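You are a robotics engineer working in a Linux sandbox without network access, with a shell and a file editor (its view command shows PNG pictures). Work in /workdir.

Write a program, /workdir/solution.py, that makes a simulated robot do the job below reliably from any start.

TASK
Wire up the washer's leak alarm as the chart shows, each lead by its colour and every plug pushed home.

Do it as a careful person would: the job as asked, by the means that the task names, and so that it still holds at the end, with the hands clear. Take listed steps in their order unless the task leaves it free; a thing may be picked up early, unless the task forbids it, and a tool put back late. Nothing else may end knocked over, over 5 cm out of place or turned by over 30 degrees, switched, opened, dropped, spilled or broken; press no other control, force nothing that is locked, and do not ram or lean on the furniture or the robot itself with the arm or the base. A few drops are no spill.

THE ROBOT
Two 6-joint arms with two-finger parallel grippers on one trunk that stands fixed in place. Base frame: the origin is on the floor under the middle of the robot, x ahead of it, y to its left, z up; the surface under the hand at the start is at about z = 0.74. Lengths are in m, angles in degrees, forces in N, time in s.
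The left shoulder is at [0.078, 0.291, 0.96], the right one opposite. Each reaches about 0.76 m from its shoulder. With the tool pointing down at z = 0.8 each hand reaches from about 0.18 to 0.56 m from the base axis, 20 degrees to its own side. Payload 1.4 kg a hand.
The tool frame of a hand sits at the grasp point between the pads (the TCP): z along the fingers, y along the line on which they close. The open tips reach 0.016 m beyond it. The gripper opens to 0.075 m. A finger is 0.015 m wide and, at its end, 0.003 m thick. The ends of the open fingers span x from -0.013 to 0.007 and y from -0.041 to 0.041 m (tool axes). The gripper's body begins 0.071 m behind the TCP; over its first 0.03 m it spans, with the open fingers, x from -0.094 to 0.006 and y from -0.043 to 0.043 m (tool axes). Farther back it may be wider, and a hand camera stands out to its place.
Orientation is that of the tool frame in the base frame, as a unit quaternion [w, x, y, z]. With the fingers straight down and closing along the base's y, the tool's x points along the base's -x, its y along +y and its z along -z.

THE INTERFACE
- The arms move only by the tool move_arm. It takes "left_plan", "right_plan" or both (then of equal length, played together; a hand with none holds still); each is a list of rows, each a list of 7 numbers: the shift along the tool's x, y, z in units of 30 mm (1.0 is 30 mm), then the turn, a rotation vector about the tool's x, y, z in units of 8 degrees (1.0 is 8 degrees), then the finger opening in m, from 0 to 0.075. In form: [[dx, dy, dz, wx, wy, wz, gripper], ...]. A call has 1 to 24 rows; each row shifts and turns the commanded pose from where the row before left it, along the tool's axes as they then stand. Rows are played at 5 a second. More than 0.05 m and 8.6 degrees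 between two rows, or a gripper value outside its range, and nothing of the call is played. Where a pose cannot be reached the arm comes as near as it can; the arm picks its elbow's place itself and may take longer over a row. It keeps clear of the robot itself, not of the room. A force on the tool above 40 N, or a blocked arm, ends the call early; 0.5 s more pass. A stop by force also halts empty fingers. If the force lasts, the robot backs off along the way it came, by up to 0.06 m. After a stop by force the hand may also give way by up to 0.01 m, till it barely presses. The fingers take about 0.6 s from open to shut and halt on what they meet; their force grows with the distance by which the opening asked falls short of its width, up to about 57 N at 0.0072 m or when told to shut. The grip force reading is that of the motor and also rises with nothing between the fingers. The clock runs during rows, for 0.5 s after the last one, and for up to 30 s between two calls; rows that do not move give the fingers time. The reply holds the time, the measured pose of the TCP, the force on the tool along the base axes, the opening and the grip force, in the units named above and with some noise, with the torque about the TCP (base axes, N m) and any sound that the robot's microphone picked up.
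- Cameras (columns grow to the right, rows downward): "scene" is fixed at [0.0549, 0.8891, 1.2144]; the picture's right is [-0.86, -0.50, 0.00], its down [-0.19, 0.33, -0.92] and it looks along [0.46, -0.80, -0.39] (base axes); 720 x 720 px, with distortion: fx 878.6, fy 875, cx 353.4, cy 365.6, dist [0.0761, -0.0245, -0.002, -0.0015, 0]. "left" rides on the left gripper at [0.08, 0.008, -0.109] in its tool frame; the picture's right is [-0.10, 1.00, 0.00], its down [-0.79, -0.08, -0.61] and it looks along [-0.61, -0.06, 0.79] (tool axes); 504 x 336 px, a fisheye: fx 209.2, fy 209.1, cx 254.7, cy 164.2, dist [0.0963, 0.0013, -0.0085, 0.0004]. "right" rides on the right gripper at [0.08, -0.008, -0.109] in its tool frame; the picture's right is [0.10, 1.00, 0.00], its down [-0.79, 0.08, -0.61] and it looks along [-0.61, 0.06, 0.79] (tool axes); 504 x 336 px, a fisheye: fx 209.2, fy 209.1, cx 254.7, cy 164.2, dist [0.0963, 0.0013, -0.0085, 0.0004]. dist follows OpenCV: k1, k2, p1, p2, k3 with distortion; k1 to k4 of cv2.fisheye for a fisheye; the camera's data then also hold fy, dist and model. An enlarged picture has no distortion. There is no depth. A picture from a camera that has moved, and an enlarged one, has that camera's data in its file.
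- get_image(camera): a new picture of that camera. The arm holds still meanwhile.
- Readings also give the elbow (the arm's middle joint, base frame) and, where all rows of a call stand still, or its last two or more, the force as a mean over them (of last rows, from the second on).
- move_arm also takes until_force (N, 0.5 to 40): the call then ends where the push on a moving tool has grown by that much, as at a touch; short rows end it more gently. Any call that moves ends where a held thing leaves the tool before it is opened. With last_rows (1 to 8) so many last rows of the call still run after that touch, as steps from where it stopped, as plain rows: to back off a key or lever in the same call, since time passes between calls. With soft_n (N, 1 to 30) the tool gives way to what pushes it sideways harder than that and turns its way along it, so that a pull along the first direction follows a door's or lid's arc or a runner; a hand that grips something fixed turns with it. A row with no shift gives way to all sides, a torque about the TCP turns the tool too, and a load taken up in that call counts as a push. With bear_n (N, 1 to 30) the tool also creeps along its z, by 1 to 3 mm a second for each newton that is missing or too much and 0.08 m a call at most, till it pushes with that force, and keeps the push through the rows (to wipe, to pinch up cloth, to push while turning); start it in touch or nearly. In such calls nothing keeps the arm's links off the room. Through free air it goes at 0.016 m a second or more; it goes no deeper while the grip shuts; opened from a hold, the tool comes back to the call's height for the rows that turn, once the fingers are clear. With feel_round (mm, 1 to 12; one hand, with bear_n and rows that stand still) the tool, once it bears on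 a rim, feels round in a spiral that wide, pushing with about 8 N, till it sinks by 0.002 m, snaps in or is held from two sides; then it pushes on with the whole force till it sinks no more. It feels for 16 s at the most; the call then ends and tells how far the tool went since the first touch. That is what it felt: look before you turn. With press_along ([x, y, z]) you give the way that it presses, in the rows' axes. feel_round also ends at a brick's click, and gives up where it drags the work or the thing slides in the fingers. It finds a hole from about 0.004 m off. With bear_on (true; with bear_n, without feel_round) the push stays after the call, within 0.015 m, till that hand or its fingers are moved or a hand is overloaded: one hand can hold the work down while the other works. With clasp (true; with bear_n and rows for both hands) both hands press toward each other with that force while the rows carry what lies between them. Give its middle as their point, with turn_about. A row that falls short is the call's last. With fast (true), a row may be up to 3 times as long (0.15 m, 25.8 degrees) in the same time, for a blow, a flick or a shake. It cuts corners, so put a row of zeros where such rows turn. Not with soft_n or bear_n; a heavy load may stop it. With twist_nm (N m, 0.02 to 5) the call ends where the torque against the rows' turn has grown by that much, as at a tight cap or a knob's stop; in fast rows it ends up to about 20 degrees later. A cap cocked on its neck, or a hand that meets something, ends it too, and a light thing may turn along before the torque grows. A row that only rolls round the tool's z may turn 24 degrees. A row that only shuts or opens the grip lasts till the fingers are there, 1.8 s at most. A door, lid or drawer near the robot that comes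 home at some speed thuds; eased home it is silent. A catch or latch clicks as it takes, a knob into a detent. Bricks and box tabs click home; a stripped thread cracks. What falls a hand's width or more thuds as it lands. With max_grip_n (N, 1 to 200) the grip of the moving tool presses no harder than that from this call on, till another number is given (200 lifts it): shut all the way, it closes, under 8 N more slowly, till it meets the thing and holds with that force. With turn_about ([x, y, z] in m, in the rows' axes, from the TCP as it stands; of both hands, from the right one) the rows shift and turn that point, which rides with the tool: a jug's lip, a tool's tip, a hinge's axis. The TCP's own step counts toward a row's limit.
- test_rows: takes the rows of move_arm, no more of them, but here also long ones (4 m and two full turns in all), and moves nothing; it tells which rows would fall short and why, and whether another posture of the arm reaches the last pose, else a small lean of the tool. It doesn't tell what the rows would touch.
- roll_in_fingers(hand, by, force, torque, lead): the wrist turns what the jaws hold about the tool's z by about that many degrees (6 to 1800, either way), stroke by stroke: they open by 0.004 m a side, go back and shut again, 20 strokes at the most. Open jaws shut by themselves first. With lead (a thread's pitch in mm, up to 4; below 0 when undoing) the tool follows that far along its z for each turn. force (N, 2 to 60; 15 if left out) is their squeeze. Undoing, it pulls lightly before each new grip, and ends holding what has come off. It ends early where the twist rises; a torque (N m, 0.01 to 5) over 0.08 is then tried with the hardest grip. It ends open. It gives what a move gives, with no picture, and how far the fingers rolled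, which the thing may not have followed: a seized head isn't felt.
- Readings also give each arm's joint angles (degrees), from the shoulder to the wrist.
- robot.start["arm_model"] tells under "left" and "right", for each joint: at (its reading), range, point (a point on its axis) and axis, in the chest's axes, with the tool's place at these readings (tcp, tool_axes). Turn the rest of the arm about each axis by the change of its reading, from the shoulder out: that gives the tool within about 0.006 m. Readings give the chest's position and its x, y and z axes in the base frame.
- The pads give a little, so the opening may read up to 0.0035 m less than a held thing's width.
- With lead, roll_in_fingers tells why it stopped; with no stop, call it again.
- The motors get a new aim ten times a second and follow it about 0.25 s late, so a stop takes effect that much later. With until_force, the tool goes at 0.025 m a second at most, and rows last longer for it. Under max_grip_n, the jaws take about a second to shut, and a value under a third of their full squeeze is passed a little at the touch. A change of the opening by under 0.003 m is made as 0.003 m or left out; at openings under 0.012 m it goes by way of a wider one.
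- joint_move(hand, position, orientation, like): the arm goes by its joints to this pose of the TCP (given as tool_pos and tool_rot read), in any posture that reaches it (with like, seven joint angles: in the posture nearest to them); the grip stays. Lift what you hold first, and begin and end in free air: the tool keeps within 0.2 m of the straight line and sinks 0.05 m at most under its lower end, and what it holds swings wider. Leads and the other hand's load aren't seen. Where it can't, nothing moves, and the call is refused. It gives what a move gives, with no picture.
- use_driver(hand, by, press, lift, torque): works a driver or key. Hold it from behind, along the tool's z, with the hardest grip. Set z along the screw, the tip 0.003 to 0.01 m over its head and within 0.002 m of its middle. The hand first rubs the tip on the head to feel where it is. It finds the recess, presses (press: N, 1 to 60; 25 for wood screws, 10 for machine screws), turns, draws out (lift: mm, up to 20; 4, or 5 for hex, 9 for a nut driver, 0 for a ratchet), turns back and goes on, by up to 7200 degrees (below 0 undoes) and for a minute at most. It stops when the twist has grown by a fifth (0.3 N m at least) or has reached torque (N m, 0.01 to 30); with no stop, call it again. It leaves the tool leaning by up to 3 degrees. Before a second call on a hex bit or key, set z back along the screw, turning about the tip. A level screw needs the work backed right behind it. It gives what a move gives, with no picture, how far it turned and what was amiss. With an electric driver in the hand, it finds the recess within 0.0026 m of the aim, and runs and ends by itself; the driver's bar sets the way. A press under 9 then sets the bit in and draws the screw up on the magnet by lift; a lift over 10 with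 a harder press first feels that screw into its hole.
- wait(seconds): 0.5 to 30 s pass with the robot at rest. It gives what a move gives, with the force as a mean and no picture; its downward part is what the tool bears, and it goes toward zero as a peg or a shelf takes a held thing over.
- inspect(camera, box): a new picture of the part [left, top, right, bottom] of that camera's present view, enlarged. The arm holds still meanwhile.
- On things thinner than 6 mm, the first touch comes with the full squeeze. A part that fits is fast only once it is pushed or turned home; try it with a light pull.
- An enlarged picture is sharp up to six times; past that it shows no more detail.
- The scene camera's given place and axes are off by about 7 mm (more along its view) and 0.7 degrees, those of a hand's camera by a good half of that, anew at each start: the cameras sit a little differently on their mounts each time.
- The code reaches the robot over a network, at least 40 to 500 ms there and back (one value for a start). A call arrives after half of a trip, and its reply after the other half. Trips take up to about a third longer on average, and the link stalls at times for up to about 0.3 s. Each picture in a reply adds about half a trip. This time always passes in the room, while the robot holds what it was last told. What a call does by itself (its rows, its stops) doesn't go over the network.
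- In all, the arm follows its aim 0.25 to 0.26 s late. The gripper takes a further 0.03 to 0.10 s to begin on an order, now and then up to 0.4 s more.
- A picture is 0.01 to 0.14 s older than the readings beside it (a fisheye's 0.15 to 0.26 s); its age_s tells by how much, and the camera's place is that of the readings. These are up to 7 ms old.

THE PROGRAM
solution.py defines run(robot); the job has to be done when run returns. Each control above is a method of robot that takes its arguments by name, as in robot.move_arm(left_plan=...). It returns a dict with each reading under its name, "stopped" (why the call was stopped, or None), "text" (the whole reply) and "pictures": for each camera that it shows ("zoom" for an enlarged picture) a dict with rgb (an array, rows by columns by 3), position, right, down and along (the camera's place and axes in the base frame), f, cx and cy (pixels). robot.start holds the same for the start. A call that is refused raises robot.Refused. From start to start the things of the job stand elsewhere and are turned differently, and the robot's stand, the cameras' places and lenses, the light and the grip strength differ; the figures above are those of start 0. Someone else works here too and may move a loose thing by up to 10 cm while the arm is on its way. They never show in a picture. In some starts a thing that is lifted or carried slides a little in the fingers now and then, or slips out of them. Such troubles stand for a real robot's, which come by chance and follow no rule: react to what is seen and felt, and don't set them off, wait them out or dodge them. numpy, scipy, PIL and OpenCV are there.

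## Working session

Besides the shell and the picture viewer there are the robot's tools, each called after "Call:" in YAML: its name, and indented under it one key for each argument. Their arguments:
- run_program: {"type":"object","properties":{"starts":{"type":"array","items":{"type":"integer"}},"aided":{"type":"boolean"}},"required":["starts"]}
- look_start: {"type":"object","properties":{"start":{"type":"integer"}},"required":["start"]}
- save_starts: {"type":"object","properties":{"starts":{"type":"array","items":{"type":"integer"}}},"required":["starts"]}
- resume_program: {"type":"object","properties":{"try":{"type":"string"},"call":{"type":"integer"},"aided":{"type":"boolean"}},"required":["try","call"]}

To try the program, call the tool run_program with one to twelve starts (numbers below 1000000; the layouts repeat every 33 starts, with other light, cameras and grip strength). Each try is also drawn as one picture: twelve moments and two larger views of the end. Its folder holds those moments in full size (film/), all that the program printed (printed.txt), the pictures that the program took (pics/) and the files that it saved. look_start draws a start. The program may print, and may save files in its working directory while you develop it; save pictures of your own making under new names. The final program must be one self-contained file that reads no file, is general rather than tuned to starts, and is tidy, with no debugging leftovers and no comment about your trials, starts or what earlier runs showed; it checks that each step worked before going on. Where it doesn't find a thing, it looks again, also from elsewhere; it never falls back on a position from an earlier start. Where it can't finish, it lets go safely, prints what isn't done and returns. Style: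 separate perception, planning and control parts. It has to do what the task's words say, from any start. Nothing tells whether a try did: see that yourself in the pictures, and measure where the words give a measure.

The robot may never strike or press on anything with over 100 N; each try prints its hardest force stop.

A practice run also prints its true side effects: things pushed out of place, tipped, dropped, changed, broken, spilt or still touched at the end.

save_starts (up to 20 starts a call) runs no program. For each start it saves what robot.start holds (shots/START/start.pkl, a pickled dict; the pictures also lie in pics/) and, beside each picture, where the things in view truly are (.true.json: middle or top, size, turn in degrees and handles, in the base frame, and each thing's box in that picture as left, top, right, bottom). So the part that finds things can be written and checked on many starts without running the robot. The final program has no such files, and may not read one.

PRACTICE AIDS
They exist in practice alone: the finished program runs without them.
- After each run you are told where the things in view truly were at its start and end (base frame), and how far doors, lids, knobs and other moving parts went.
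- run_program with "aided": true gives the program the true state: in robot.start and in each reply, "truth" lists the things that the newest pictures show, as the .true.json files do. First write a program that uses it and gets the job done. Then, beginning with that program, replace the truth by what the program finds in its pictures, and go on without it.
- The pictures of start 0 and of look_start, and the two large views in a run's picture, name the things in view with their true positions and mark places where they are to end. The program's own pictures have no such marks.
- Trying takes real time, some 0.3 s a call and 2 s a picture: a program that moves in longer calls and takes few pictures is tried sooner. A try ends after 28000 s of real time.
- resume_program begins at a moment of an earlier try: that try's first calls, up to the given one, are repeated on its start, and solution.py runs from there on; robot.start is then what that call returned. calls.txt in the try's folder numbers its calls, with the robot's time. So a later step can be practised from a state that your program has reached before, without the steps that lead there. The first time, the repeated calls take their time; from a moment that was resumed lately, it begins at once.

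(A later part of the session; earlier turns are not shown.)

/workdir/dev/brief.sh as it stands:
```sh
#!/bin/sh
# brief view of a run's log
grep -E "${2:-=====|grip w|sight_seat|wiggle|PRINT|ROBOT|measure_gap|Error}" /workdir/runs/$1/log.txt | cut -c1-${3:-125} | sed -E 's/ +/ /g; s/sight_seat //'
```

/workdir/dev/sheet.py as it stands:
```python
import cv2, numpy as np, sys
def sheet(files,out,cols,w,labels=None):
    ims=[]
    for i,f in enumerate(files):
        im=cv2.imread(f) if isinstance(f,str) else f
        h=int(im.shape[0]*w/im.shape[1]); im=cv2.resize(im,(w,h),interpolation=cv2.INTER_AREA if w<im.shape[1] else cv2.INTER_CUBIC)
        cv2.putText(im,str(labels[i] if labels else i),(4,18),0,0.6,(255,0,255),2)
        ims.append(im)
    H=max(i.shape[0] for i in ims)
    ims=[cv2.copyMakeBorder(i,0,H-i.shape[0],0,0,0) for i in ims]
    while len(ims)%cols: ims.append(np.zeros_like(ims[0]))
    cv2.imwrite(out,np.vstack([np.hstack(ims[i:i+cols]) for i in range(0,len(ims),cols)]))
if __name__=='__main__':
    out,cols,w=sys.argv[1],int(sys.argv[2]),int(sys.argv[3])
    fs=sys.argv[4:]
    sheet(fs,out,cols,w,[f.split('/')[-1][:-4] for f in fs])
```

```bash
cd /workdir && cat src/e_kin.py src/c_face.py
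```

```text
# ======================================================================================
# Planning: kinematics
# ======================================================================================

JOINTS = [0, 1, 3, 4, 5, 6]
STIFFNESS = np.array([80.0, 80.0, 80.0, 10.0, 10.0, 10.0])  # N m per radian
ELBOW = 2


class Chain:
    """The six joints of an arm as the motors report them (base frame, radians)."""

    def __init__(self, start, side):
        model = start["arm_model"][side]
        chest = Pose(np.transpose(start["chest axes"]), start["chest position"])
        self.at = np.radians(np.array(model["at"])[JOINTS])
        self.limits = np.radians(np.array(model["range"])[JOINTS])
        self.points = chest(np.array(model["point"])[JOINTS])
        self.axes = unit(np.array(model["axis"])[JOINTS] @ chest.R.T)
        self.tool = Pose(Rotation.from_matrix(chest.R @ np.transpose(model["tool_axes"])).as_matrix(),
                         chest(model["tcp"]))
        self.shoulder = self.points[0]

    def links(self, q):
        pose, axes, points = Pose(), [], []
        for axis, point, angle in zip(self.axes, self.points, q - self.at):
            axes.append(pose.R @ axis)
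            points.append(pose(point))
            turn = rot(axis * angle)
            pose = pose @ Pose(turn, point - turn @ point)
        return pose @ self.tool, np.array(axes), np.array(points)

    def pose(self, q):
        return self.links(q)[0]

    def slopes(self, q, point=None):
        """The tool's pose, and its turn and a point's shift for each joint."""
        pose, axes, points = self.links(q)
        return pose, np.r_[axes.T, np.cross(axes, (pose.p if point is None else point) - points).T]

    def guess(self, pose):
        """Joint angles of the right posture for a pose."""
        away = pose.p - self.shoulder
        azimuth, yaw = np.arctan2(away[1], away[0]), np.arctan2(-pose.R[0, 1], pose.R[1, 1])
        return np.array([-azimuth, 0.6, 1.7, 0.5, np.pi / 2, np.clip(wrap(yaw - azimuth), -2.0, 2.0)])

    def solve(self, pose, near=None, margin=0.05):
        """Joint angles for a pose, at least margin from their limits; None where there are none."""
        q = self.guess(pose) if near is None else near
        for _ in range(40):
            now, slopes = self.slopes(q)
            miss = pose.minus(now)
            if np.abs(miss).max() < 1e-5:
                return q if self.allows(q, margin) else None
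            step = np.linalg.solve(slopes.T @ slopes + 1e-7 * np.eye(6), slopes.T @ miss)
            q = np.clip(q + step * min(1.0, 0.4 / np.abs(step).max()), *(self.limits + [-0.02, 0.02]).T)
        return None

    def allows(self, q, margin):
        return bool(((q > self.limits[:, 0] + margin) & (q < self.limits[:, 1] - margin)).all())


class Hand:
    """Where an arm's fingers and camera truly are for given joint readings."""

    DOUBT = np.r_[np.radians([1.5] * 6), np.radians([1.5] * 3), [3 * MM] * 3]

    def __init__(self, start, side):
        self.side, self.chain = side, Chain(start, side)
        self.mount = self.chain.tool.inv @ Picture(start["pictures"][side]).read
        self.fingers = self.mount.inv @ Pose(p=FINGER_SHIFT * MM)  # in the camera
        self.errors = np.zeros(12)  # of the joint readings, and of the gripper on the wrist

    def offset(self, errors):
        return Pose(p=FINGER_SHIFT * MM).nudged(errors[6:])

    def pose(self, q, errors=None):
        errors = self.errors if errors is None else errors
        return self.chain.pose(q + errors[:6]) @ self.offset(errors)

    def camera(self, q, errors=None):
        return self.pose(q, errors) @ self.fingers.inv

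    def solve(self, pose, near=None, margin=0.05):
        """Joint readings at which the fingers have this pose, or None."""
        q = self.chain.solve(pose @ self.offset(self.errors).inv, None if near is None else near + self.errors[:6], 0)
        return q - self.errors[:6] if q is not None and self.chain.allows(q - self.errors[:6], margin) else None

    def posture(self, pose, margin, least_bend):
        """Like solve, but with the elbow bent by at least so many degrees: a stretched arm steers badly."""
        q = self.solve(pose, margin=margin)
        return q if q is not None and np.degrees(q[ELBOW]) > least_bend else None

    def strain(self, q, point, force):
        """How far the soft joints have to be commanded beyond q to press with a force at a point."""
        return self.chain.slopes(q + self.errors[:6], point)[1][3:].T @ force / STIFFNESS

    def line(self, q_from, q_to, step):
        """Joint readings along a straight line of the fingers, in steps of at most this length."""
        a, b = self.pose(q_from), self.pose(q_to)
        count = int(np.ceil(max(np.linalg.norm(b.p - a.p) / step, np.abs(q_to - q_from).max() / (3.5 * step), 1)))
        path = []
        for share in np.arange(1, count) / count:
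            q = q_from + share * (q_to - q_from)
            straight = self.solve(Pose(self.pose(q).R, a.p + share * (b.p - a.p)), q, 0.02)
            path.append(q if straight is None else straight)
        return path + [q_to]


class Calibration:
    """Estimates the board's place and both hands' errors together, from sightings of the board's front."""

    SLOP = np.r_[np.radians([0.5] * 3), [1.5 * MM] * 3]

    def __init__(self, hands, place):
        self.hands = hands
        self.state = np.r_[place[:2], TABLE_Z + SOCKET_HEIGHT * MM, 0.0, np.zeros(12 * len(hands))]
        self.spread = np.diag(np.r_[0.05, 0.05, 0.3 * MM, 0.3, np.tile(Hand.DOUBT, len(hands))] ** 2)

    @property
    def board(self):
        return self.board_of(self.state)

    @staticmethod
    def board_of(state):
        return Pose(rot(UP * state[3]), state[:3])

    def expected(self, hand, q, state):
        errors = state[4:].reshape(-1, 12)[self.hands.index(hand)]
        return hand.camera(q, errors).inv @ self.board_of(state)

    def update(self, hand, q, fit):
        """Takes in a sighting and returns the board's best pose in that camera; None if it is implausible."""
        noise = np.linalg.inv(fit.information + np.diag([1.0] * 3 + [10.0] * 3)) * 4
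        state = self.state
        for _ in range(2):
            expected = self.expected(hand, q, state)
            slopes = np.column_stack([self.expected(hand, q, state + step).minus(expected) / 1e-5
                                      for step in np.eye(len(state)) * 1e-5])
            lever = np.eye(6)
            lever[3:, :3] = np.cross(np.eye(3), expected.p - hand.fingers.p).T
            total = slopes @ self.spread @ slopes.T + lever @ np.diag(self.SLOP**2) @ lever.T + noise
            surprise = fit.board.minus(expected) + slopes @ (state - self.state)
            weighed = np.linalg.solve(total, surprise)
            state = self.state + self.spread @ slopes.T @ weighed
        if surprise @ weighed > 150:
            return None
        self.state = state
        self.spread = self.spread - self.spread @ slopes.T @ np.linalg.solve(total, slopes @ self.spread)
        for each, errors in zip(self.hands, state[4:].reshape(-1, 12)):
            each.errors = errors
        return fit.board.nudged(-noise @ weighed)


# ======================================================================================
# Perception: the board's front
# ======================================================================================

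FACE_SCALE = 4.0  # pixels per mm in straightened views of the front


def draw_letter(letter, width, height):
    """A bold sans-serif capital that fills a box of this many pixels."""
    thin = np.zeros((400, 400), np.uint8)
    cv2.putText(thin, letter, (40, 330), cv2.FONT_HERSHEY_SIMPLEX, 11, 255, 1)
    x, y, w, h = cv2.boundingRect(thin)
    rows, columns = np.nonzero(thin)
    pen = int(height * 0.19) | 1
    bold = np.zeros((height, width), np.uint8)
    bold[((rows - y) / (h - 1) * (height - pen) + pen // 2).round().astype(int),
         ((columns - x) / max(w - 1, 1) * max(width - pen, 0) + min(pen, width) // 2).round().astype(int)] = 1
    return cv2.dilate(bold, np.ones((pen, pen), np.uint8))


def face_marks():
    """The letters and holes of the front: name, place (y, z in mm) and a small grey template."""
    fine, marks = 6, []
    scale = FACE_SCALE * fine

    def shrink(image):
        return cv2.GaussianBlur(cv2.resize(image.astype(np.float32), None, fx=1 / fine, fy=1 / fine,
                                           interpolation=cv2.INTER_AREA), (0, 0), 0.7)

    def canvas(half_width, half_height):
        return np.zeros([(2 * int(half * FACE_SCALE) + 1) * fine for half in (half_height, half_width)])

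    for name, socket in SOCKETS.items():
        for letter, (offset, width) in zip(socket.label, socket.letters):
            if letter == "I":
                continue
            ink = canvas(width / 2 + 0.5, socket.text_height / 2 + 1.2)
            w, h = 2 * round(width * scale / 2), 2 * round(socket.text_height * scale / 2)
            top, left = (ink.shape[0] - h) // 2, (ink.shape[1] - w) // 2
            ink[top:top + h, left:left + w] = draw_letter(letter, w, h)
            marks.append((letter, (socket.y - offset, socket.text_z), shrink(ink * (socket.ink - socket.face))))
        hole = canvas(socket.bore + 1.8, socket.bore + 1.8)
        radius = np.hypot(*(np.indices(hole.shape) - (len(hole) - 1) / 2)) / scale
        grey = np.where(radius < socket.bore, 55, np.where(radius < socket.bore + 0.65, 165, socket.face))
        marks.append((name, (socket.y, 0.0), shrink(grey)))
    return marks


MARKS = face_marks()
MARK_PLACES = np.array([(0.0, *place) for _, place, _ in MARKS]) * MM


def peak_offset(before, at, after):
    return float(np.clip(0.5 * (before - after) / min(before - 2 * at + after, -1e-6), -1, 1))


def match_marks(picture, board, window, peaks, least):
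    """Looks for each mark within window mm of where the board's pose (in the camera) puts it.

    Returns the marks' numbers and the places on the front (y, z in mm) where they were seen.
    """
    grey = cv2.cvtColor(picture.rgb, cv2.COLOR_RGB2GRAY).astype(np.float32)
    numbers, places = [], []
    shown = picture.inside(picture.pixels(board(MARK_PLACES)), 4 if peaks == 1 else -40)
    for number in np.flatnonzero(shown):
        _, (y, z), template = MARKS[number]
        reach = int(window * FACE_SCALE)
        rows, columns = (np.arange(-(n // 2 + reach), n // 2 + reach + 1) / FACE_SCALE for n in template.shape)
        grid = np.stack(np.broadcast_arrays(0.0, y - columns[None], z - rows[:, None]), -1) * MM
        score = cv2.matchTemplate(sample(grey, picture.pixels(board(grid))), template, cv2.TM_CCOEFF_NORMED)
        for _ in range(peaks):
            _, best, _, (u, v) = cv2.minMaxLoc(score)
            if best < least:
                break
            if 0 < u < 2 * reach and 0 < v < 2 * reach:
                numbers.append(number)
                places.append((y - (u - reach + peak_offset(*score[v, u - 1:u + 2])) / FACE_SCALE,
                               z - (v - reach + peak_offset(*score[v - 1:v + 2, u])) / FACE_SCALE))
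            cv2.circle(score, (u, v), int(3 * FACE_SCALE), 0.0, -1)
    return np.array(numbers, int), np.array(places).reshape(-1, 2)


def agreeing(numbers, places):
    """Which matches fit one small shift, turn and change of scale of the whole front."""
    model = MARK_PLACES[numbers, 1:] @ [1, 1j] / MM
    seen = places @ [1, 1j]
    i, j = np.nonzero((model[:, None] - model[None]).real > 12)
    gain = (seen[i] - seen[j]) / (model[i] - model[j])
    fair = (np.abs(np.abs(gain) - 1) < 0.17) & (np.abs(np.angle(gain)) < 0.14)
    if not fair.any():
        return np.zeros(len(numbers), bool)
    i, gain = i[fair][:4000], gain[fair][:4000]
    miss = np.abs(gain[:, None] * (model[None] - model[i, None]) + seen[i, None] - seen[None])
    return miss[np.argmax(np.clip(1 - (miss / 2.0) ** 2, 0, 1).sum(1))] < 2.0


FaceFit = namedtuple("FaceFit", "board information marks error")


def locate_face(pictures, board, window=25.0, turn_doubt=0.06):
    """The board's pose in the camera, from pictures taken at one place and a guess of it.

    The information matrix is for a turn about the board's origin and a shift, in the camera's axes.
    Returns None where too little of the front is recognised.
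    """
    guess = board
    for step, reach in enumerate((window, 2.5, 1.2)):
        points, seen, owners, names = [], [], [], []
        for picture in pictures[:1] if step == 0 else pictures:
            numbers, places = match_marks(picture, board, reach, *((3, 0.62) if step == 0 else (1, 0.76)))
            if step == 0 and len(numbers):
                keep = agreeing(numbers, places)
                numbers, places = numbers[keep], places[keep]
            points.append(MARK_PLACES[numbers])
            seen.append(picture.pixels(board(np.c_[np.zeros(len(places)), places] * MM)))
            owners.append(picture)
            names += [MARKS[n][0] for n in numbers]
        if len(names) < 5:
            return None
        noise = 1.0 if step == 0 else 0.25
        weights = np.repeat([2.0 if name in SOCKETS else 1.0 for name in names], 2) / noise

        def misses(change, start=board):
            pose = start.nudged(change)
            return np.concatenate([(o.pixels(pose(p)) - s).ravel() / (0.6 + o.focal[0] / 1500)
                                   for o, p, s in zip(owners, points, seen)]) * weights

        def cost(change, start=board):
            miss = misses(change)
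            return np.r_[miss / (1 + (miss / 1.5) ** 2) ** 0.25, start.nudged(change).minus(guess)[:3] / turn_doubt]

        fit = least_squares(cost, np.zeros(6), x_scale=[0.01] * 3 + [0.001] * 3, method="lm")
        good = (np.abs(misses(fit.x)).reshape(-1, 2) < 4).all(1)
        board = board.nudged(fit.x)
    if good.sum() < 6 or good.mean() < 0.6:
        return None
    slopes = fit.jac[:-3][np.repeat(good, 2)]
    return FaceFit(board, slopes.T @ slopes, [name for name, ok in zip(names, good) if ok],
                   float(np.sqrt(np.mean(misses(fit.x)[np.repeat(good, 2)] ** 2))))
```

```bash
cd /workdir && dev/brief.sh 039_start4 "=====|grip w|PRINT|ROBOT|survey|Error" 190 | head -120
```

```text
[21 p10] survey [0.38 0.23] gre 0.478,0.198 -8 s1.42 c0.00; yel 0.401,0.059 -24 s1.41 c0.05; gre 0.467,0.116 -8 s1.39 c0.00; blu 0.470,0.071 -4 s1.37 c0.00; blu 0.480,0.163 -4 s1.36 c0.00
[24 p11] survey [ 0.38 -0.03] gre 0.471,0.115 -8 s1.42 c0.00; yel 0.397,0.058 -24 s1.42 c0.14; yel 0.356,-0.019 -28 s1.39 c0.00; blu 0.477,0.163 0 s1.39 c0.01; blu 0.469,0.070 -4 s1.37 c0.
[24 p11] connect ===== blue -> cold valve left [0.477 0.163] yaw 0 tilt 30 behind 0.000
[34 p13] grip w 12.4 z 18.9 F [-1.1, 0.2, 3.1]
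[63 p26] survey [0.42 0.13] gre 0.471,0.198 -8 s1.42 c0.00; gre 0.471,0.116 -16 s1.41 c0.00; yel 0.396,0.063 -36 s1.41 c0.00; yel 0.351,-0.017 -28 s1.40 c0.00; blu 0.463,0.070 -36 s1.37 c0
[63 p26] connect ===== blue -> controller cold left [0.463 0.07 ] yaw -36 tilt 30 behind 0.000
[70 p28] grip w 12.4 z 19.9 F [-1.1, 0.8, 3.6]
[108 p43] survey [0.34 0.02] gre 0.487,0.223 8 s1.42 c0.32; yel 0.397,0.064 -36 s1.41 c0.00; yel 0.352,-0.018 -28 s1.40 c0.00; gre 0.465,0.164 -56 s1.37 c0.08
[108 p43] connect ===== yellow -> controller siren left [0.397 0.064] yaw -36 tilt 30 behind 0.000
[117 p45] grip w 12.2 z 19.8 F [-2.3, 1.9, 3.9]
[173 p70] survey [0.33 0.01] gre 0.490,0.227 8 s1.43 c0.34; yel 0.357,-0.025 -56 s1.40 c0.00; gre 0.471,0.161 -56 s1.35 c0.01
[173 p70] connect ===== yellow -> siren right [ 0.357 -0.025] yaw -56 tilt 30 behind 0.000
[181 p72] grip w 12.4 z 18.0 F [-0.4, -0.7, 3.4]
[235 p95] survey [0.45 0.19] gre 0.482,0.215 4 s1.41 c0.00; gre 0.467,0.151 -56 s1.40 c0.00; gre 0.419,0.210 -176 s0.87 c0.30
[235 p95] connect ===== green -> controller sensor left [0.467 0.151] yaw -56 tilt 30 behind 0.000
[250 p99] grip w 12.7 z 18.7 F [-2.4, 1.0, 7.6]
[257 p100] grip w 12.7 z 18.2 F [-1.1, 0.4, 7.0]
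[264 p101] grip w 12.2 z 18.4 F [-2.8, 1.2, 2.9]
[332 p130] survey [0.43 0.18] gre 0.485,0.203 44 s1.23 c0.12
[332 p130] shift ===== green left [0.445 0.158] yaw 48 tilt 15 behind 0.060 TO [ 0.39 -0.084] yaw -12 plug [ 0.45 -0.1 ]
[341 p132] grip w 1.9 z 19.8 F [-3.0, 1.1, 7.1]
[345 p132] PRINT Trying again: the left arm did not get where it was sent
[351 p133] survey [0.45 0.2 ] gre 0.467,0.023 -24 s1.29 c0.17; gre 0.416,0.039 168 s1.19 c0.00
[351 p133] shift ===== green right [0.429 0.035] yaw -15 tilt 15 behind 0.040 TO [ 0.412 -0.143] yaw -15 plug [ 0.45 -0.16]
[359 p135] grip w 2.7 z 19.5 F [1.4, 0.8, 3.9]
[362 p135] ROBOT move_arm stopped in row 9 (right hand): the force on the tool passed its limit at 40 N (the reading []
[362 p135] PRINT Trying again: stopped in row 9 (right hand): the force on the tool passed its limit at 40 N (the readings are from after the stop)
[371 p136] survey [0.44 0.02] gre 0.490,0.020 -28 s1.32 c0.00; gre 0.435,0.045 160 s1.14 c0.08
[371 p136] connect ===== green -> sensor right [0.49 0.02] yaw -28 tilt 30 behind 0.000
[381 p138] grip w 11.6 z 17.9 F [-1.3, -0.7, 2.7]
[386 p139] PRINT Trying again: the right arm did not get where it was sent
[393 p140] survey [0.46 0.02] gre 0.430,-0.119 -20 s1.42 c0.00; gre 0.459,0.087 -124 s1.04 c0.22; gre 0.455,0.062 -100 s0.95 c0.04
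[393 p140] connect ===== green -> sensor right [ 0.43 -0.119] yaw -20 tilt 30 behind 0.000
[401 p142] grip w 12.2 z 17.5 F [-1.8, -1.5, 4.8]
[407 p143] PRINT Trying again: the right arm did not get where it was sent
[414 p144] survey [0.38 0.23] gre 0.481,0.060 60 s1.20 c0.18; gre 0.464,0.022 -112 s1.09 c0.12
[416 p145] survey [0.38 0.1 ] gre 0.482,0.073 60 s1.21 c0.00
[418 p146] survey [0.4 0.5] 
[420 p147] survey [0.65 0.53] red 0.712,0.394 -36 s1.41 c0.00; red 0.763,0.471 -36 s1.41 c0.00
[420 p147] shift ===== red left [0.602 0.553] yaw 26 tilt 37 behind 0.190 TO [0.333 0.459] yaw 2 plug [0.52 0.46]
[429 p150] grip w 0.0 z 16.7 F [0.3, 0.2, 1.6]
[433 p150] grip w 0.0 z 18.2 F [-0.2, -0.4, 1.4]
[433 p150] PRINT Trying again: the fingers did not get a clean hold
[439 p151] survey [ 0.38 -0.03] gre 0.461,-0.134 -16 s1.41 c0.00; gre 0.464,0.069 -116 s1.20 c0.01; gre 0.479,0.095 64 s1.17 c0.03
[441 p152] survey [ 0.41 -0.32] bla 0.497,-0.274 8 s1.37 c0.00; bla 0.507,-0.366 8 s1.37 c0.00
[441 p152] connect ===== black -> controller power right [ 0.497 -0.274] yaw 8 tilt 30 behind 0.000
[450 p154] grip w 12.2 z 16.6 F [-1.0, -0.5, 2.8]
[515 p181] survey [ 0.44 -0.27] gre 0.456,-0.133 -12 s1.37 c0.00; bla 0.445,-0.238 -56 s1.34 c0.00
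[515 p181] connect ===== black -> battery right [ 0.445 -0.238] yaw -56 tilt 30 behind 0.000
[522 p183] grip w 12.2 z 17.0 F [-1.5, 0.5, 5.3]
[569 p202] survey [ 0.43 -0.13] gre 0.462,-0.133 -12 s1.40 c0.12; gre 0.458,0.079 72 s1.05 c0.08
[569 p202] shift ===== green right [ 0.43 -0.095] yaw 86 tilt 15 behind 0.060 TO [ 0.4 -0.127] yaw 56 plug [ 0.41 -0.18]
[576 p204] grip w 1.6 z 18.6 F [-0.4, -0.5, 1.7]
[585 p205] survey [ 0.39 -0.17] gre 0.434,-0.139 -28 s1.39 c0.07
[585 p205] connect ===== green -> sensor right [ 0.434 -0.139] yaw -28 tilt 30 behind 0.000
[595 p207] grip w 12.2 z 16.5 F [-0.7, 0.8, 6.6]
[604 p210] PRINT Trying again: the right arm did not get where it was sent
[611 p211] survey [0.71 0.43] red 0.693,0.403 -24 s1.42 c0.00; red 0.758,0.471 -28 s1.41 c0.00
[611 p211] shift ===== red left [0.587 0.459] yaw -30 tilt 37 behind 0.120 TO [0.39 0.503] yaw -18 plug [0.5 0.47]
[618 p213] grip w 1.6 z 16.4 F [-1.8, -0.5, 5.3]
[627 p214] survey [0.57 0.43] red 0.495,0.448 -24 s1.40 c0.00; red 0.563,0.519 -20 s1.39 c0.00
[627 p214] connect ===== red -> controller hot left [0.495 0.448] yaw -24 tilt 30 behind 0.000
[634 p216] grip w 12.4 z 17.1 F [-3.6, -2.5, 6.3]
[681 p237] survey [0.49 0.43] red 0.462,0.398 52 s1.39 c0.00
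[681 p237] connect ===== red -> hot valve left [0.462 0.398] yaw 52 tilt 30 behind 0.000
[688 p239] grip w 12.4 z 17.1 F [-1.8, -1.1, 7.8]
[727 p256] survey [ 0.4 -0.14] gre 0.445,-0.148 -24 s1.39 c0.00; gre 0.463,0.080 76 s1.09 c0.13
[727 p256] connect ===== green -> sensor right [ 0.445 -0.148] yaw -24 tilt 30 behind 0.000
[735 p258] grip w 12.2 z 16.7 F [-3.3, -2.2, 3.0]
[744 p261] PRINT Trying again: the right arm did not get where it was sent
[750 p262] survey [ 0.41 -0.15] gre 0.445,-0.151 -20 s1.39 c0.04
[750 p262] connect ===== green -> sensor right [ 0.445 -0.151] yaw -20 tilt 30 behind 0.000
[758 p264] grip w 12.4 z 16.7 F [-1.4, -1.2, 3.3]
[767 p267] PRINT Trying again: the right arm did not get where it was sent
[773 p268] survey [ 0.41 -0.15] gre 0.438,-0.154 -20 s1.39 c0.08
[773 p268] shift ===== green right [ 0.41 -0.132] yaw 88 tilt 15 behind 0.040 TO [ 0.341 -0.114] yaw 88 plug [ 0.37 -0.14]
[781 p270] grip w 4.6 z 19.0 F [-1.0, 0.2, 1.2]
[790 p271] survey [ 0.36 -0.15] gre 0.349,-0.143 -80 s1.39 c0.00
[790 p271] shift ===== green left [ 0.349 -0.143] yaw -80 tilt 37 behind 0.000 TO [ 0.41 -0.176] yaw -50 plug [ 0.41 -0.18]
[798 p273] grip w 12.4 z 22.1 F [-1.3, 2.0, 3.8]
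[808 p274] survey [ 0.35 -0.16] gre 0.415,-0.167 -60 s1.41 c0.00
[808 p274] connect ===== green -> sensor right [ 0.415 -0.167] yaw -60 tilt 30 behind 0.000
[816 p276] grip w 12.4 z 16.6 F [-2.1, 0.9, 6.4]
[831 p281] PRINT Trying again: the right arm did not get where it was sent
[837 p282] survey [ 0.38 -0.17] gre 0.449,-0.157 -20 s1.41 c0.08
[837 p282] shift ===== green right [ 0.449 -0.157] yaw -20 tilt 15 behind 0.000 TO [ 0.329 -0.156] yaw -20 plug [ 0.33 -0.16]
[849 p285] grip w 12.7 z 18.3 F [-1.3, -1.3, 4.0]
[858 p286] survey [ 0.36 -0.16] gre 0.354,-0.135 -48 s1.39 c0.04
[858 p286] connect ===== green -> sensor right [ 0.354 -0.135] yaw -48 tilt 30 behind 0.000
[869 p289] grip w 12.4 z 16.8 F [-1.7, -0.6, 8.4]
[885 p294] PRINT Trying again: the right arm did not get where it was sent
[891 p295] survey [ 0.32 -0.14] gre 0.462,-0.160 -16 s1.41 c0.12; gre 0.478,0.083 76 s1.16 c0.11
[891 p295] shift ===== green right [ 0.462 -0.16 ] yaw -16 tilt 15 behind 0.000 TO [ 0.329 -0.116] yaw -16 plug [ 0.33 -0.12]
[903 p298] grip w 12.7 z 18.6 F [0.6, 0.1, 3.6]
[912 p299] survey [ 0.37 -0.14] gre 0.338,-0.119 -44 s1.37 c0.04; gre 0.464,0.074 40 s0.93 c0.02
[912 p299] connect ===== green -> sensor right [ 0.338 -0.119] yaw -44 tilt 30 behind 0.000
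[923 p302] grip w 12.4 z 17.1 F [-1.3, -1.7, 6.4]
[1133 p379] PRINT Trying again: the green plug did not go into the sensor socket
[1139 p380] survey [ 0.31 -0.12] gre 0.488,0.100 80 s1.14 c0.07
[1141 p381] survey [ 0.38 -0.03] gre 0.456,-0.181 -24 s1.41 c0.09
[1141 p381] shift ===== green right [ 0.456 -0.181] yaw -24 tilt 15 behind 0.000 TO [ 0.389 -0.176] yaw 6 plug [ 0.39 -0.18]
[1153 p384] grip w 12.7 z 18.7 F [0.2, -0.8, 6.0]
[1162 p385] survey [ 0.39 -0.18] gre 0.413,-0.162 -20 s1.38 c0.04
[1162 p385] connect ===== green -> sensor right [ 0.413 -0.162] yaw -20 tilt 30 behind 0.000
[1178 p389] grip w 12.4 z 16.6 F [-1.7, -0.3, 5.3]
[1388 p466] PRINT Trying again: the green plug did not go into the sensor socket
[1394 p467] survey [ 0.38 -0.16] gre 0.464,-0.161 0 s1.40 c0.20
[1394 p467] shift ===== green left [ 0.426 -0.132] yaw -84 tilt 37 behind 0.060 TO [ 0.349 -0.026] yaw -84 plug [ 0.39 -0.06]
[1402 p469] grip w 0.8 z 21.6 F [-0.9, 2.2, 3.7]
[1412 p470] survey [ 0.38 -0.12] gre 0.387,-0.066 20 s1.31 c0.09; gre 0.470,0.090 12 s0.94 c0.01
[1412 p470] connect ===== green -> sensor right [ 0.387 -0.066] yaw 20 tilt 30 behind 0.000
[1424 p473] grip w 12.4 z 25.2 F [0.6, -0.5, 3.5]
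[1488 p504] ROBOT move_arm stopped in row 9 (right hand): the arm was blocked (hand on something outside); the comman []
[1498 p509] push_again ===== green sensor
[1513 p513] grip w 12.4 z 47.5 F [0.2, 0.0, -0.5]
[1548 p529] PRINT All leads are plugged in as the chart shows.
```

```bash
cd /workdir && cat dev/pics.py dev/steps.py dev/act.py dev/replay.py; cat dev/lib.py; sed -n 100,122p runs/039_start13/calls.txt; ls runs/039_start13 | head -50
```

```text
exec(open('/workdir/dev/lib.py').read())
R=Run(sys.argv[1]); ns=[int(a) for a in sys.argv[2:]]
c=min(len(ns),5 if len(ns)>8 else 4); w=1600//max(c,3)
grid([up(R.pic(n)) for n in ns],'view/a.png',c,w,w,ns)
# usage: steps.py RUN first_call last_call : top views with planned actions
exec(open('/workdir/dev/lib.py').read())
R=Run(sys.argv[1]); c0,c1=int(sys.argv[2]),int(sys.argv[3])
views={n:a for n,a,_ in R.calls('__init__') if a[3]>.1}
ims=[];names=[];last=None
for l in open(R.dir+'/log.txt'):
    m=re.match(r'\[(\d+) p(\d+)\]\s+(.*)',l)
    if not m: continue
    c,n,t=int(m[1]),int(m[2]),m[3]
    if t.startswith('survey'):
        last=[n,t] if last is None or re.search(r' s\d',t) else last
    if ('=====' in t and 'push_again' not in t or 'cannot be taken' in t or 'no loose' in t) and c0<=c<=c1 and last:
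        a=views[last[0]]; V=TopView(*a[1:]); k=2
        im=bgr((V.rgb*(.45+.55*V.shown[...,None])).astype('uint8')); im=cv2.resize(im,None,fx=k,fy=k)
        px=lambda p:tuple(((np.array(p[:2])-V.origin)/MM*k).round().astype(int))
        for x,y,yaw in re.findall(r'(-?[\d.]+),(-?[\d.]+) (-?\d+) s',last[1]):
            p=np.array([float(x),float(y),0]); cv2.arrowedLine(im,px(p),px(p+.03*heading(np.radians(float(yaw)))),(255,255,255),1,cv2.LINE_AA)
        G=re.findall(r'\[\s*(-?[\d.]+)\s+(-?[\d.]+)\s*\] yaw (-?\d+)',t)
        for (x,y,yaw),col in zip(G,((255,0,255),(255,255,0))):
            p=np.array([float(x),float(y),0]); h=heading(np.radians(float(yaw))); s=heading(np.radians(float(yaw)+90))
            for q in (1,-1): cv2.arrowedLine(im,px(p+q*.013*s-.012*h),px(p+q*.013*s+.006*h),col,2,cv2.LINE_AA)
        m=re.search(r'plug \[\s*(-?[\d.]+)\s+(-?[\d.]+)',t)
        if m: cv2.circle(im,px([float(m[1]),float(m[2])]),10,(255,255,0),2)
        im=np.ascontiguousarray(im.transpose(1,0,2)[::-1,::-1])[100:-160,80:-80]
        ims.append(im); names.append(f'{c} p{last[0]} '+' '.join(t.replace('=====','').split()[:3]))
    if '=====' in t: last=None
grid(ims[:12],'view/a.png',4,400,348,names)
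# usage: act.py RUN:call ... : top views with planned actions, from several runs
exec(open('/workdir/dev/lib.py').read())
ims=[];names=[]
for spec in sys.argv[1:]:
    run,calls=spec.split(':'); calls=[int(c) for c in calls.split(',')]
    R=Run(run.replace('_','_start')); views={n:a for n,a,_ in R.calls('__init__') if a[3]>.1}; last=None
    for l in open(R.dir+'/log.txt'):
        m=re.match(r'\[(\d+) p(\d+)\]\s+(.*)',l)
        if not m: continue
        c,n,t=int(m[1]),int(m[2]),m[3]
        if t.startswith('survey'): last=[n,t] if last is None or re.search(r' s\d',t) else last
        if ('=====' in t and 'push_again' not in t or 'cannot be taken' in t or 'no loose' in t) and c in calls and last:
            a=views[last[0]]; V=TopView(*a[1:]); k=2
            im=bgr((V.rgb*(.45+.55*V.shown[...,None])).astype('uint8')); im=cv2.resize(im,None,fx=k,fy=k)
            px=lambda p:tuple(((np.array(p[:2])-V.origin)/MM*k).round().astype(int))
            for x,y,yaw in re.findall(r'(-?[\d.]+),(-?[\d.]+) (-?\d+) s',last[1]):
                p=np.array([float(x),float(y),0]); cv2.arrowedLine(im,px(p),px(p+.03*heading(np.radians(float(yaw)))),(255,255,255),1,cv2.LINE_AA)
            G=re.findall(r'\[\s*(-?[\d.]+)\s+(-?[\d.]+)\s*\] yaw (-?\d+)',t)
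            for (x,y,yaw),col in zip(G,((255,0,255),(255,255,0))):
                p=np.array([float(x),float(y),0]); h=heading(np.radians(float(yaw))); s=heading(np.radians(float(yaw)+90))
                for q in (1,-1): cv2.arrowedLine(im,px(p+q*.013*s-.012*h),px(p+q*.013*s+.006*h),col,2,cv2.LINE_AA)
            m=re.search(r'plug \[\s*(-?[\d.]+)\s+(-?[\d.]+)',t)
            if m: cv2.circle(im,px([float(m[1]),float(m[2])]),10,(255,255,0),2)
            im=np.ascontiguousarray(im.transpose(1,0,2)[::-1,::-1])[100:-160,80:-80]
            ims.append(im); names.append(f'{run} {c} p{last[0]} '+' '.join(t.replace('=====','').split()[:3]))
        if '=====' in t: last=None
grid(ims[:12],'view/a.png',4,400,348,names)
# offline replay of planning at logged steps.  usage: replay.py RUN...
exec(open('/workdir/dev/lib.py').read())
G=globals()
def load_state(path):
    class U(pickle.Unpickler):
        def persistent_load(s,i): return G[i[1:]] if i[0]=='C' else None
    return U(open(path,'rb')).load()
def situations(run):
    R=Run(run); views=[(R.meta[n][1],a) for n,a,_ in R.calls('__init__') if a[3]>.1]
    acts=[(int(m[1]),m[2]) for l in open(R.dir+'/log.txt') if (m:=re.match(r'\[(\d+) p\d+\]\s+((?:connect|shift) =====.*|PRINT.*cannot be taken)',l))]
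    steps=sorted(int(re.search(r'state(\d+)',f)[1]) for f in glob.glob(R.dir+'/state*step.pkl'))
    for c,t in acts:
        s=max(k for k in steps if k<=c); J,(colour,)=load_state(f'{R.dir}/state{s}step.pkl')
        J.scene.__dict__.setdefault('missed_places',[])
        first=s if s!=steps[0] else 0
        J.scene.views=[TopView(*a[1:]) for k,a in views if first<=k<=c][::-1]
        J.fresh=distinct([p for v in J.scene.views for col in COLOURS for p in v.plugs(col)])
        yield c,t,J,colour
def g_(g): return f'{g.hand.side[0]} {g.handle.point[:2].round(2)} y{np.degrees(wrap(g.yaw)):.0f} t{np.degrees(g.tilt):.0f} b{g.handle.behind:.2f}'
if __name__=='__main__' and sys.argv[0].endswith('replay.py'):
  for run in sys.argv[1:]:
    for c,t,J,colour in situations(run.replace('_','_start')):
        plugs=J.plugs(colour); S=J.scene
        plan=S.plan_connection(plugs,.06)
        if plan: new=f'CON {g_(plan[0])} {plan[1]} x{S.crossing([p for p in plugs if p.middle is plan[0].handle.point][0],plugs,plan[1]):.1f}'
        else:
            sh=S.plan_shift(plugs); new='NONE' if sh is None else f'SHIFT {g_(sh[0])} > {sh[2][:2].round(2)}'
        print(run,c,t[:5],colour[:3],' '.join(f'{S.trouble(p._replace(),body_of(p)):.2f}' for p in plugs),new)
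import glob,pickle,sys,time
exec(''.join(open(f).read() for f in sorted(glob.glob('/workdir/src/*.py'))))
np.set_printoptions(precision=4, suppress=True, linewidth=170)
sys.path.insert(0,'/workdir/dev')
from sheet import sheet
def bgr(im): return cv2.cvtColor(np.ascontiguousarray(im),cv2.COLOR_RGB2BGR)
def ypr(R): return Rotation.from_matrix(R).as_euler('ZYX',degrees=True).round(2)
def draw_plug(P,plug,im=None,col=(0,255,255),k=2):
    im=cv2.resize(bgr(P.rgb),None,fx=k,fy=k,interpolation=cv2.INTER_CUBIC) if im is None else im
    pts,_=plug_outline(P,plug)
    for u in P.pixels(plug(pts)): cv2.circle(im,tuple(((u+.5)*k*16-8).round().astype(int)),16,col,-1,cv2.LINE_AA,4)
    u=P.pixels(plug([.014,0,0])); cv2.drawMarker(im,tuple(((u+.5)*k).astype(int)),(255,0,255),cv2.MARKER_CROSS,10)
    return im
def revive(d):
    P=Picture.__new__(Picture); P.__dict__.update(d)
    for k in ('read','pose','fingers'): setattr(P,k,Pose(*d[k]))
    return P
def load_survey(path):
    S=pickle.load(open(path,'rb')); out={}
    for k,d in S.items():
        if k in('start','state'): out[k]=d; continue
        side='left' if k.startswith('left') else 'right'
        P=out[k]=revive(d); P.side=side
        P.balanced=balanced(P.rgb,white_balance(Picture(S['start']['pictures'][side])))
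    return out
def up(P): return bgr(P.balanced.astype('uint8'))[::-1,::-1].copy()
def grid(ims,path,cols,w,h,names=None):
    rows=(len(ims)+cols-1)//cols; out=np.full((rows*h,cols*w,3),60,'uint8')
    for i,im in enumerate(ims):
        s=min(w/im.shape[1],h/im.shape[0]); im=cv2.resize(im,(int(im.shape[1]*s),int(im.shape[0]*s)),interpolation=cv2.INTER_AREA if s<1 else cv2.INTER_CUBIC)
        if im.ndim==2: im=cv2.cvtColor(im,cv2.COLOR_GRAY2BGR)
        y,x=i//cols*h,i%cols*w; out[y:y+im.shape[0],x:x+im.shape[1]]=im
        if names: cv2.putText(out,str(names[i]),(x+3,y+14),0,.5,(255,0,255),2)
    cv2.imwrite(path,out)
COLS={'blue':(255,80,0),'red':(0,0,255),'yellow':(0,200,255),'green':(0,160,0),'black':(0,0,0)}
def draw_top(V,plugs=None):
    im=bgr((V.rgb*(.35+.65*V.shown[...,None])).astype('uint8'))
    px=lambda p:tuple(((p[:2]-V.origin)/MM).round().astype(int))
    for c in COLS:
        for s in (V.plugs(c) if plugs is None else [p for p in plugs if p.colour==c]):
            cv2.arrowedLine(im,px(s.middle),px(s.middle+.035*heading(s.yaw)),(255,0,255),1,cv2.LINE_AA)
            for p in V.trace(c,s.middle-.022*heading(s.yaw),s.yaw+np.pi,.2): cv2.circle(im,px(p),1,(255,255,255),-1)
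    return np.ascontiguousarray(im.transpose(1,0,2)[::-1,::-1])
class Run:
    def __init__(s,name):
        s.dir=glob.glob(f'/workdir/runs/{name}')[0]; s.start,s.log,s.state=pickle.load(open(s.dir+'/log.pkl','rb'))
        s.files=sorted(glob.glob(s.dir+'/pics/*zoom.png')); s.meta={e[2]:e for e in s.log if e[0]=='look'}; s.off=len(s.files)-len(s.meta)
    def pic(s,n):
        _,call,_,side,gain,d=s.meta[n]; P=Picture.__new__(Picture); P.__dict__.update({k:s.un(v) for k,v in d.items()})
        P.rgb=cv2.imread(s.files[n-1+s.off])[...,::-1].copy(); P.balanced=balanced(P.rgb,gain); P.side=side; P.call=call; return P
    def un(s,o):
        if isinstance(o,tuple):
            if o[0]=='pose': return Pose(o[1],o[2])
            if o[0]=='pic': return s.pic(o[1])
            if o[0]=='solid': return Solid(Pose(o[1],o[2]),o[3])
        if isinstance(o,list): return [s.un(v) for v in o]
        if isinstance(o,dict): return {k:s.un(v) for k,v in o.items()}
        return o
    def calls(s,name,pics=None):
        def ser(a):
            for v in a:
                if isinstance(v,tuple) and v[0]=='pic': return v[1]
                if isinstance(v,list) and ser(v): return ser(v)
        for e in s.log:
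            if e[0]==name and (pics is None or ser(e[2]) in pics): yield ser(e[2]),s.un(e[2]),s.un(e[3])
def crop_plug(P,plug,k=2,half=30):
    im=draw_plug(P,plug,k=k); c=P.pixels(plug([-.012,0,0]))*k; h=int(half*MM*P.focal[0]/plug.p[2]*k)
    return cv2.getRectSubPix(im,(2*h,2*h),tuple(map(float,c)))[::-1,::-1].copy()
100 137.4 s move_arm
101 138.6 s move_arm
102 140.1 s move_arm
103 142.3 s move_arm
104 142.4 s inspect
105 145.9 s move_arm
106 149.2 s move_arm
107 149.3 s inspect
108 152.9 s move_arm
109 157.6 s move_arm
110 157.7 s inspect
111 159.3 s move_arm
112 159.4 s inspect
113 161.0 s move_arm
114 162.0 s move_arm
115 163.2 s move_arm
116 163.3 s inspect
117 164.3 s move_arm
118 165.4 s move_arm
119 166.2 s joint_move
120 167.2 s move_arm
121 168.5 s move_arm
122 169.5 s move_arm
calls.txt
film
film.png
log.pkl
log.txt
pics
printed.txt
solution.py
state104step.pkl
state122step.pkl
state143enter.pkl
state166press_home.pkl
state172step.pkl
state186enter.pkl
state203press_home.pkl
state209step.pkl
state229step.pkl
state24step.pkl
state252enter.pkl
state274press_home.pkl
state280step.pkl
state297step.pkl
state309enter.pkl
state339press_home.pkl
state345step.pkl
state35enter.pkl
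state364step.pkl
state383enter.pkl
state401press_home.pkl
state410step.pkl
state422enter.pkl
state443press_home.pkl
state461step.pkl
state477step.pkl
state491enter.pkl
state525press_home.pkl
state546step.pkl
state562step.pkl
state56press_home.pkl
state575enter.pkl
state605press_home.pkl
state62step.pkl
state74enter.pkl
state98press_home.pkl
```

```bash
cd /workdir && python dev/steps.py 039_start4 100 900 && cp view/a.png view/b.png; ls runs/039_start4/film
```

```text
00_0s.png
01_53s.png
02_110s.png
03_176s.png
04_277s.png
05_433s.png
06_664s.png
07_822s.png
08_1023s.png
09_1259s.png
10_1632s.png
11_1979s.png
```

View /workdir/view/b.png

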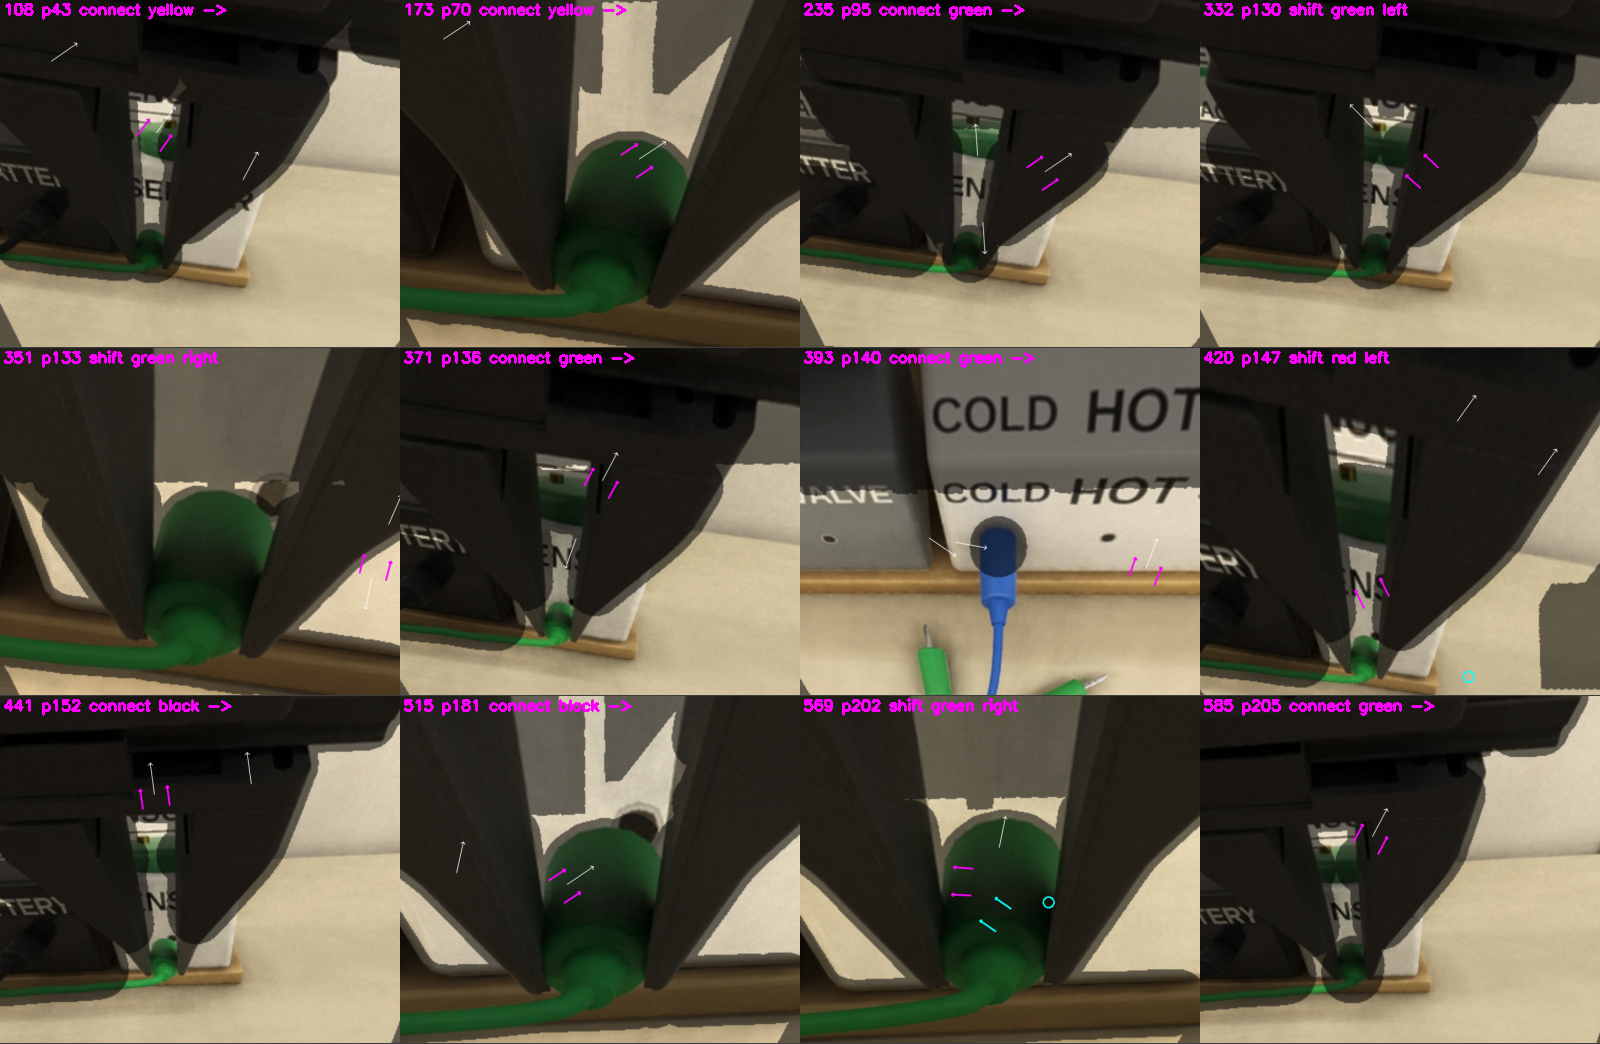

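View /workdir/runs/039_start4/film.png

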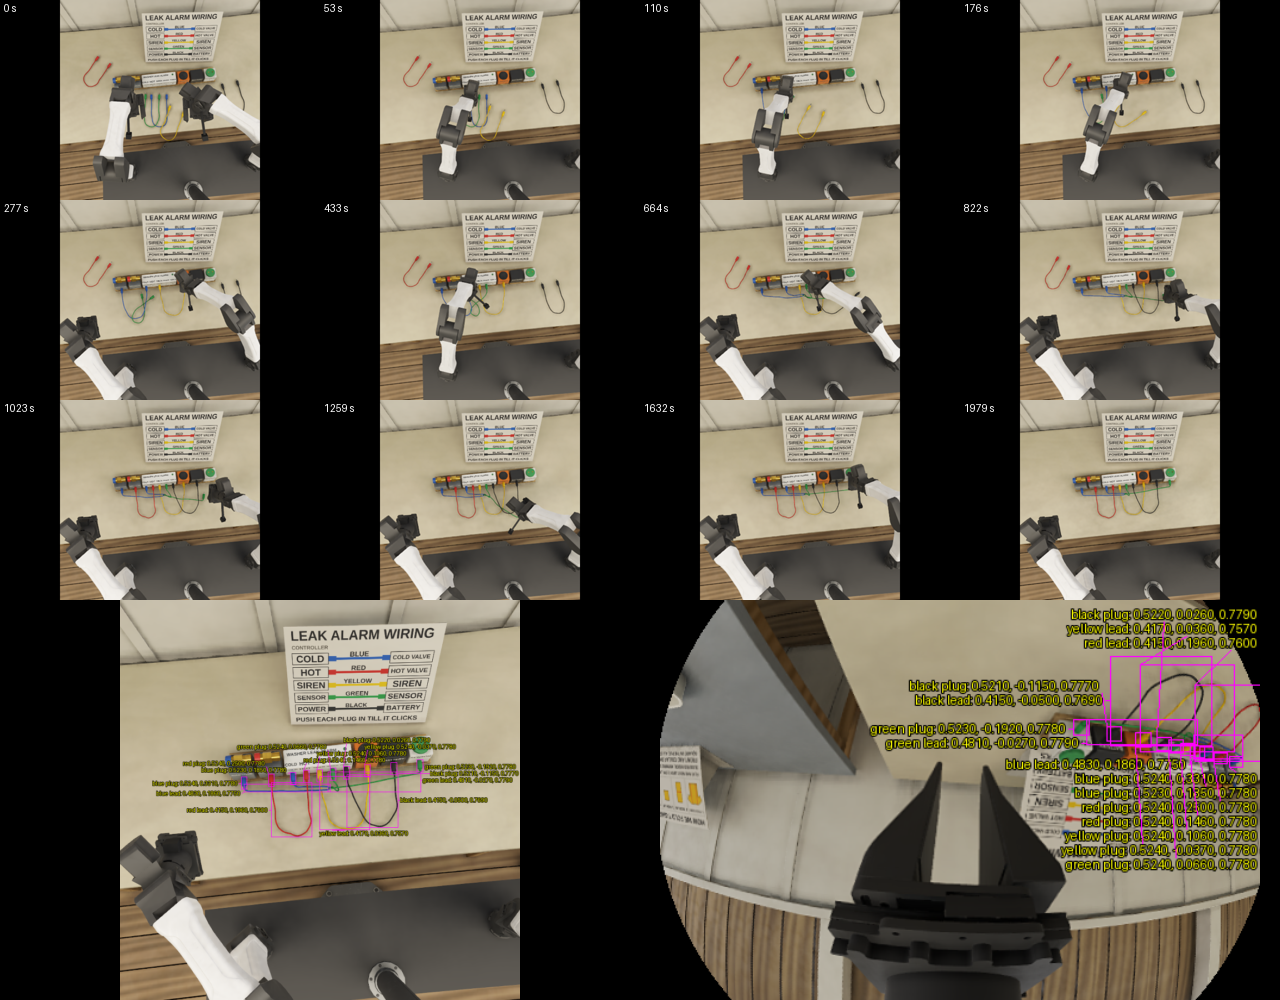

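```bash
cd /workdir && ls runs/039_start4/pics | grep zoom.png | wc -l && sed -i "s#s.files=sorted(glob.glob(s.dir+'/pics/\*zoom.png'))#s.files=sorted(glob.glob(s.dir+'/pics/*zoom.png'),key=lambda f:int(f.split('/')[-1].split('_')[0]))#" dev/lib.py && python dev/act.py 039_4:24,63,108,173,235,332,351,371,393,420,569,585 && cp view/a.png view/b.png
```

```text
529
```

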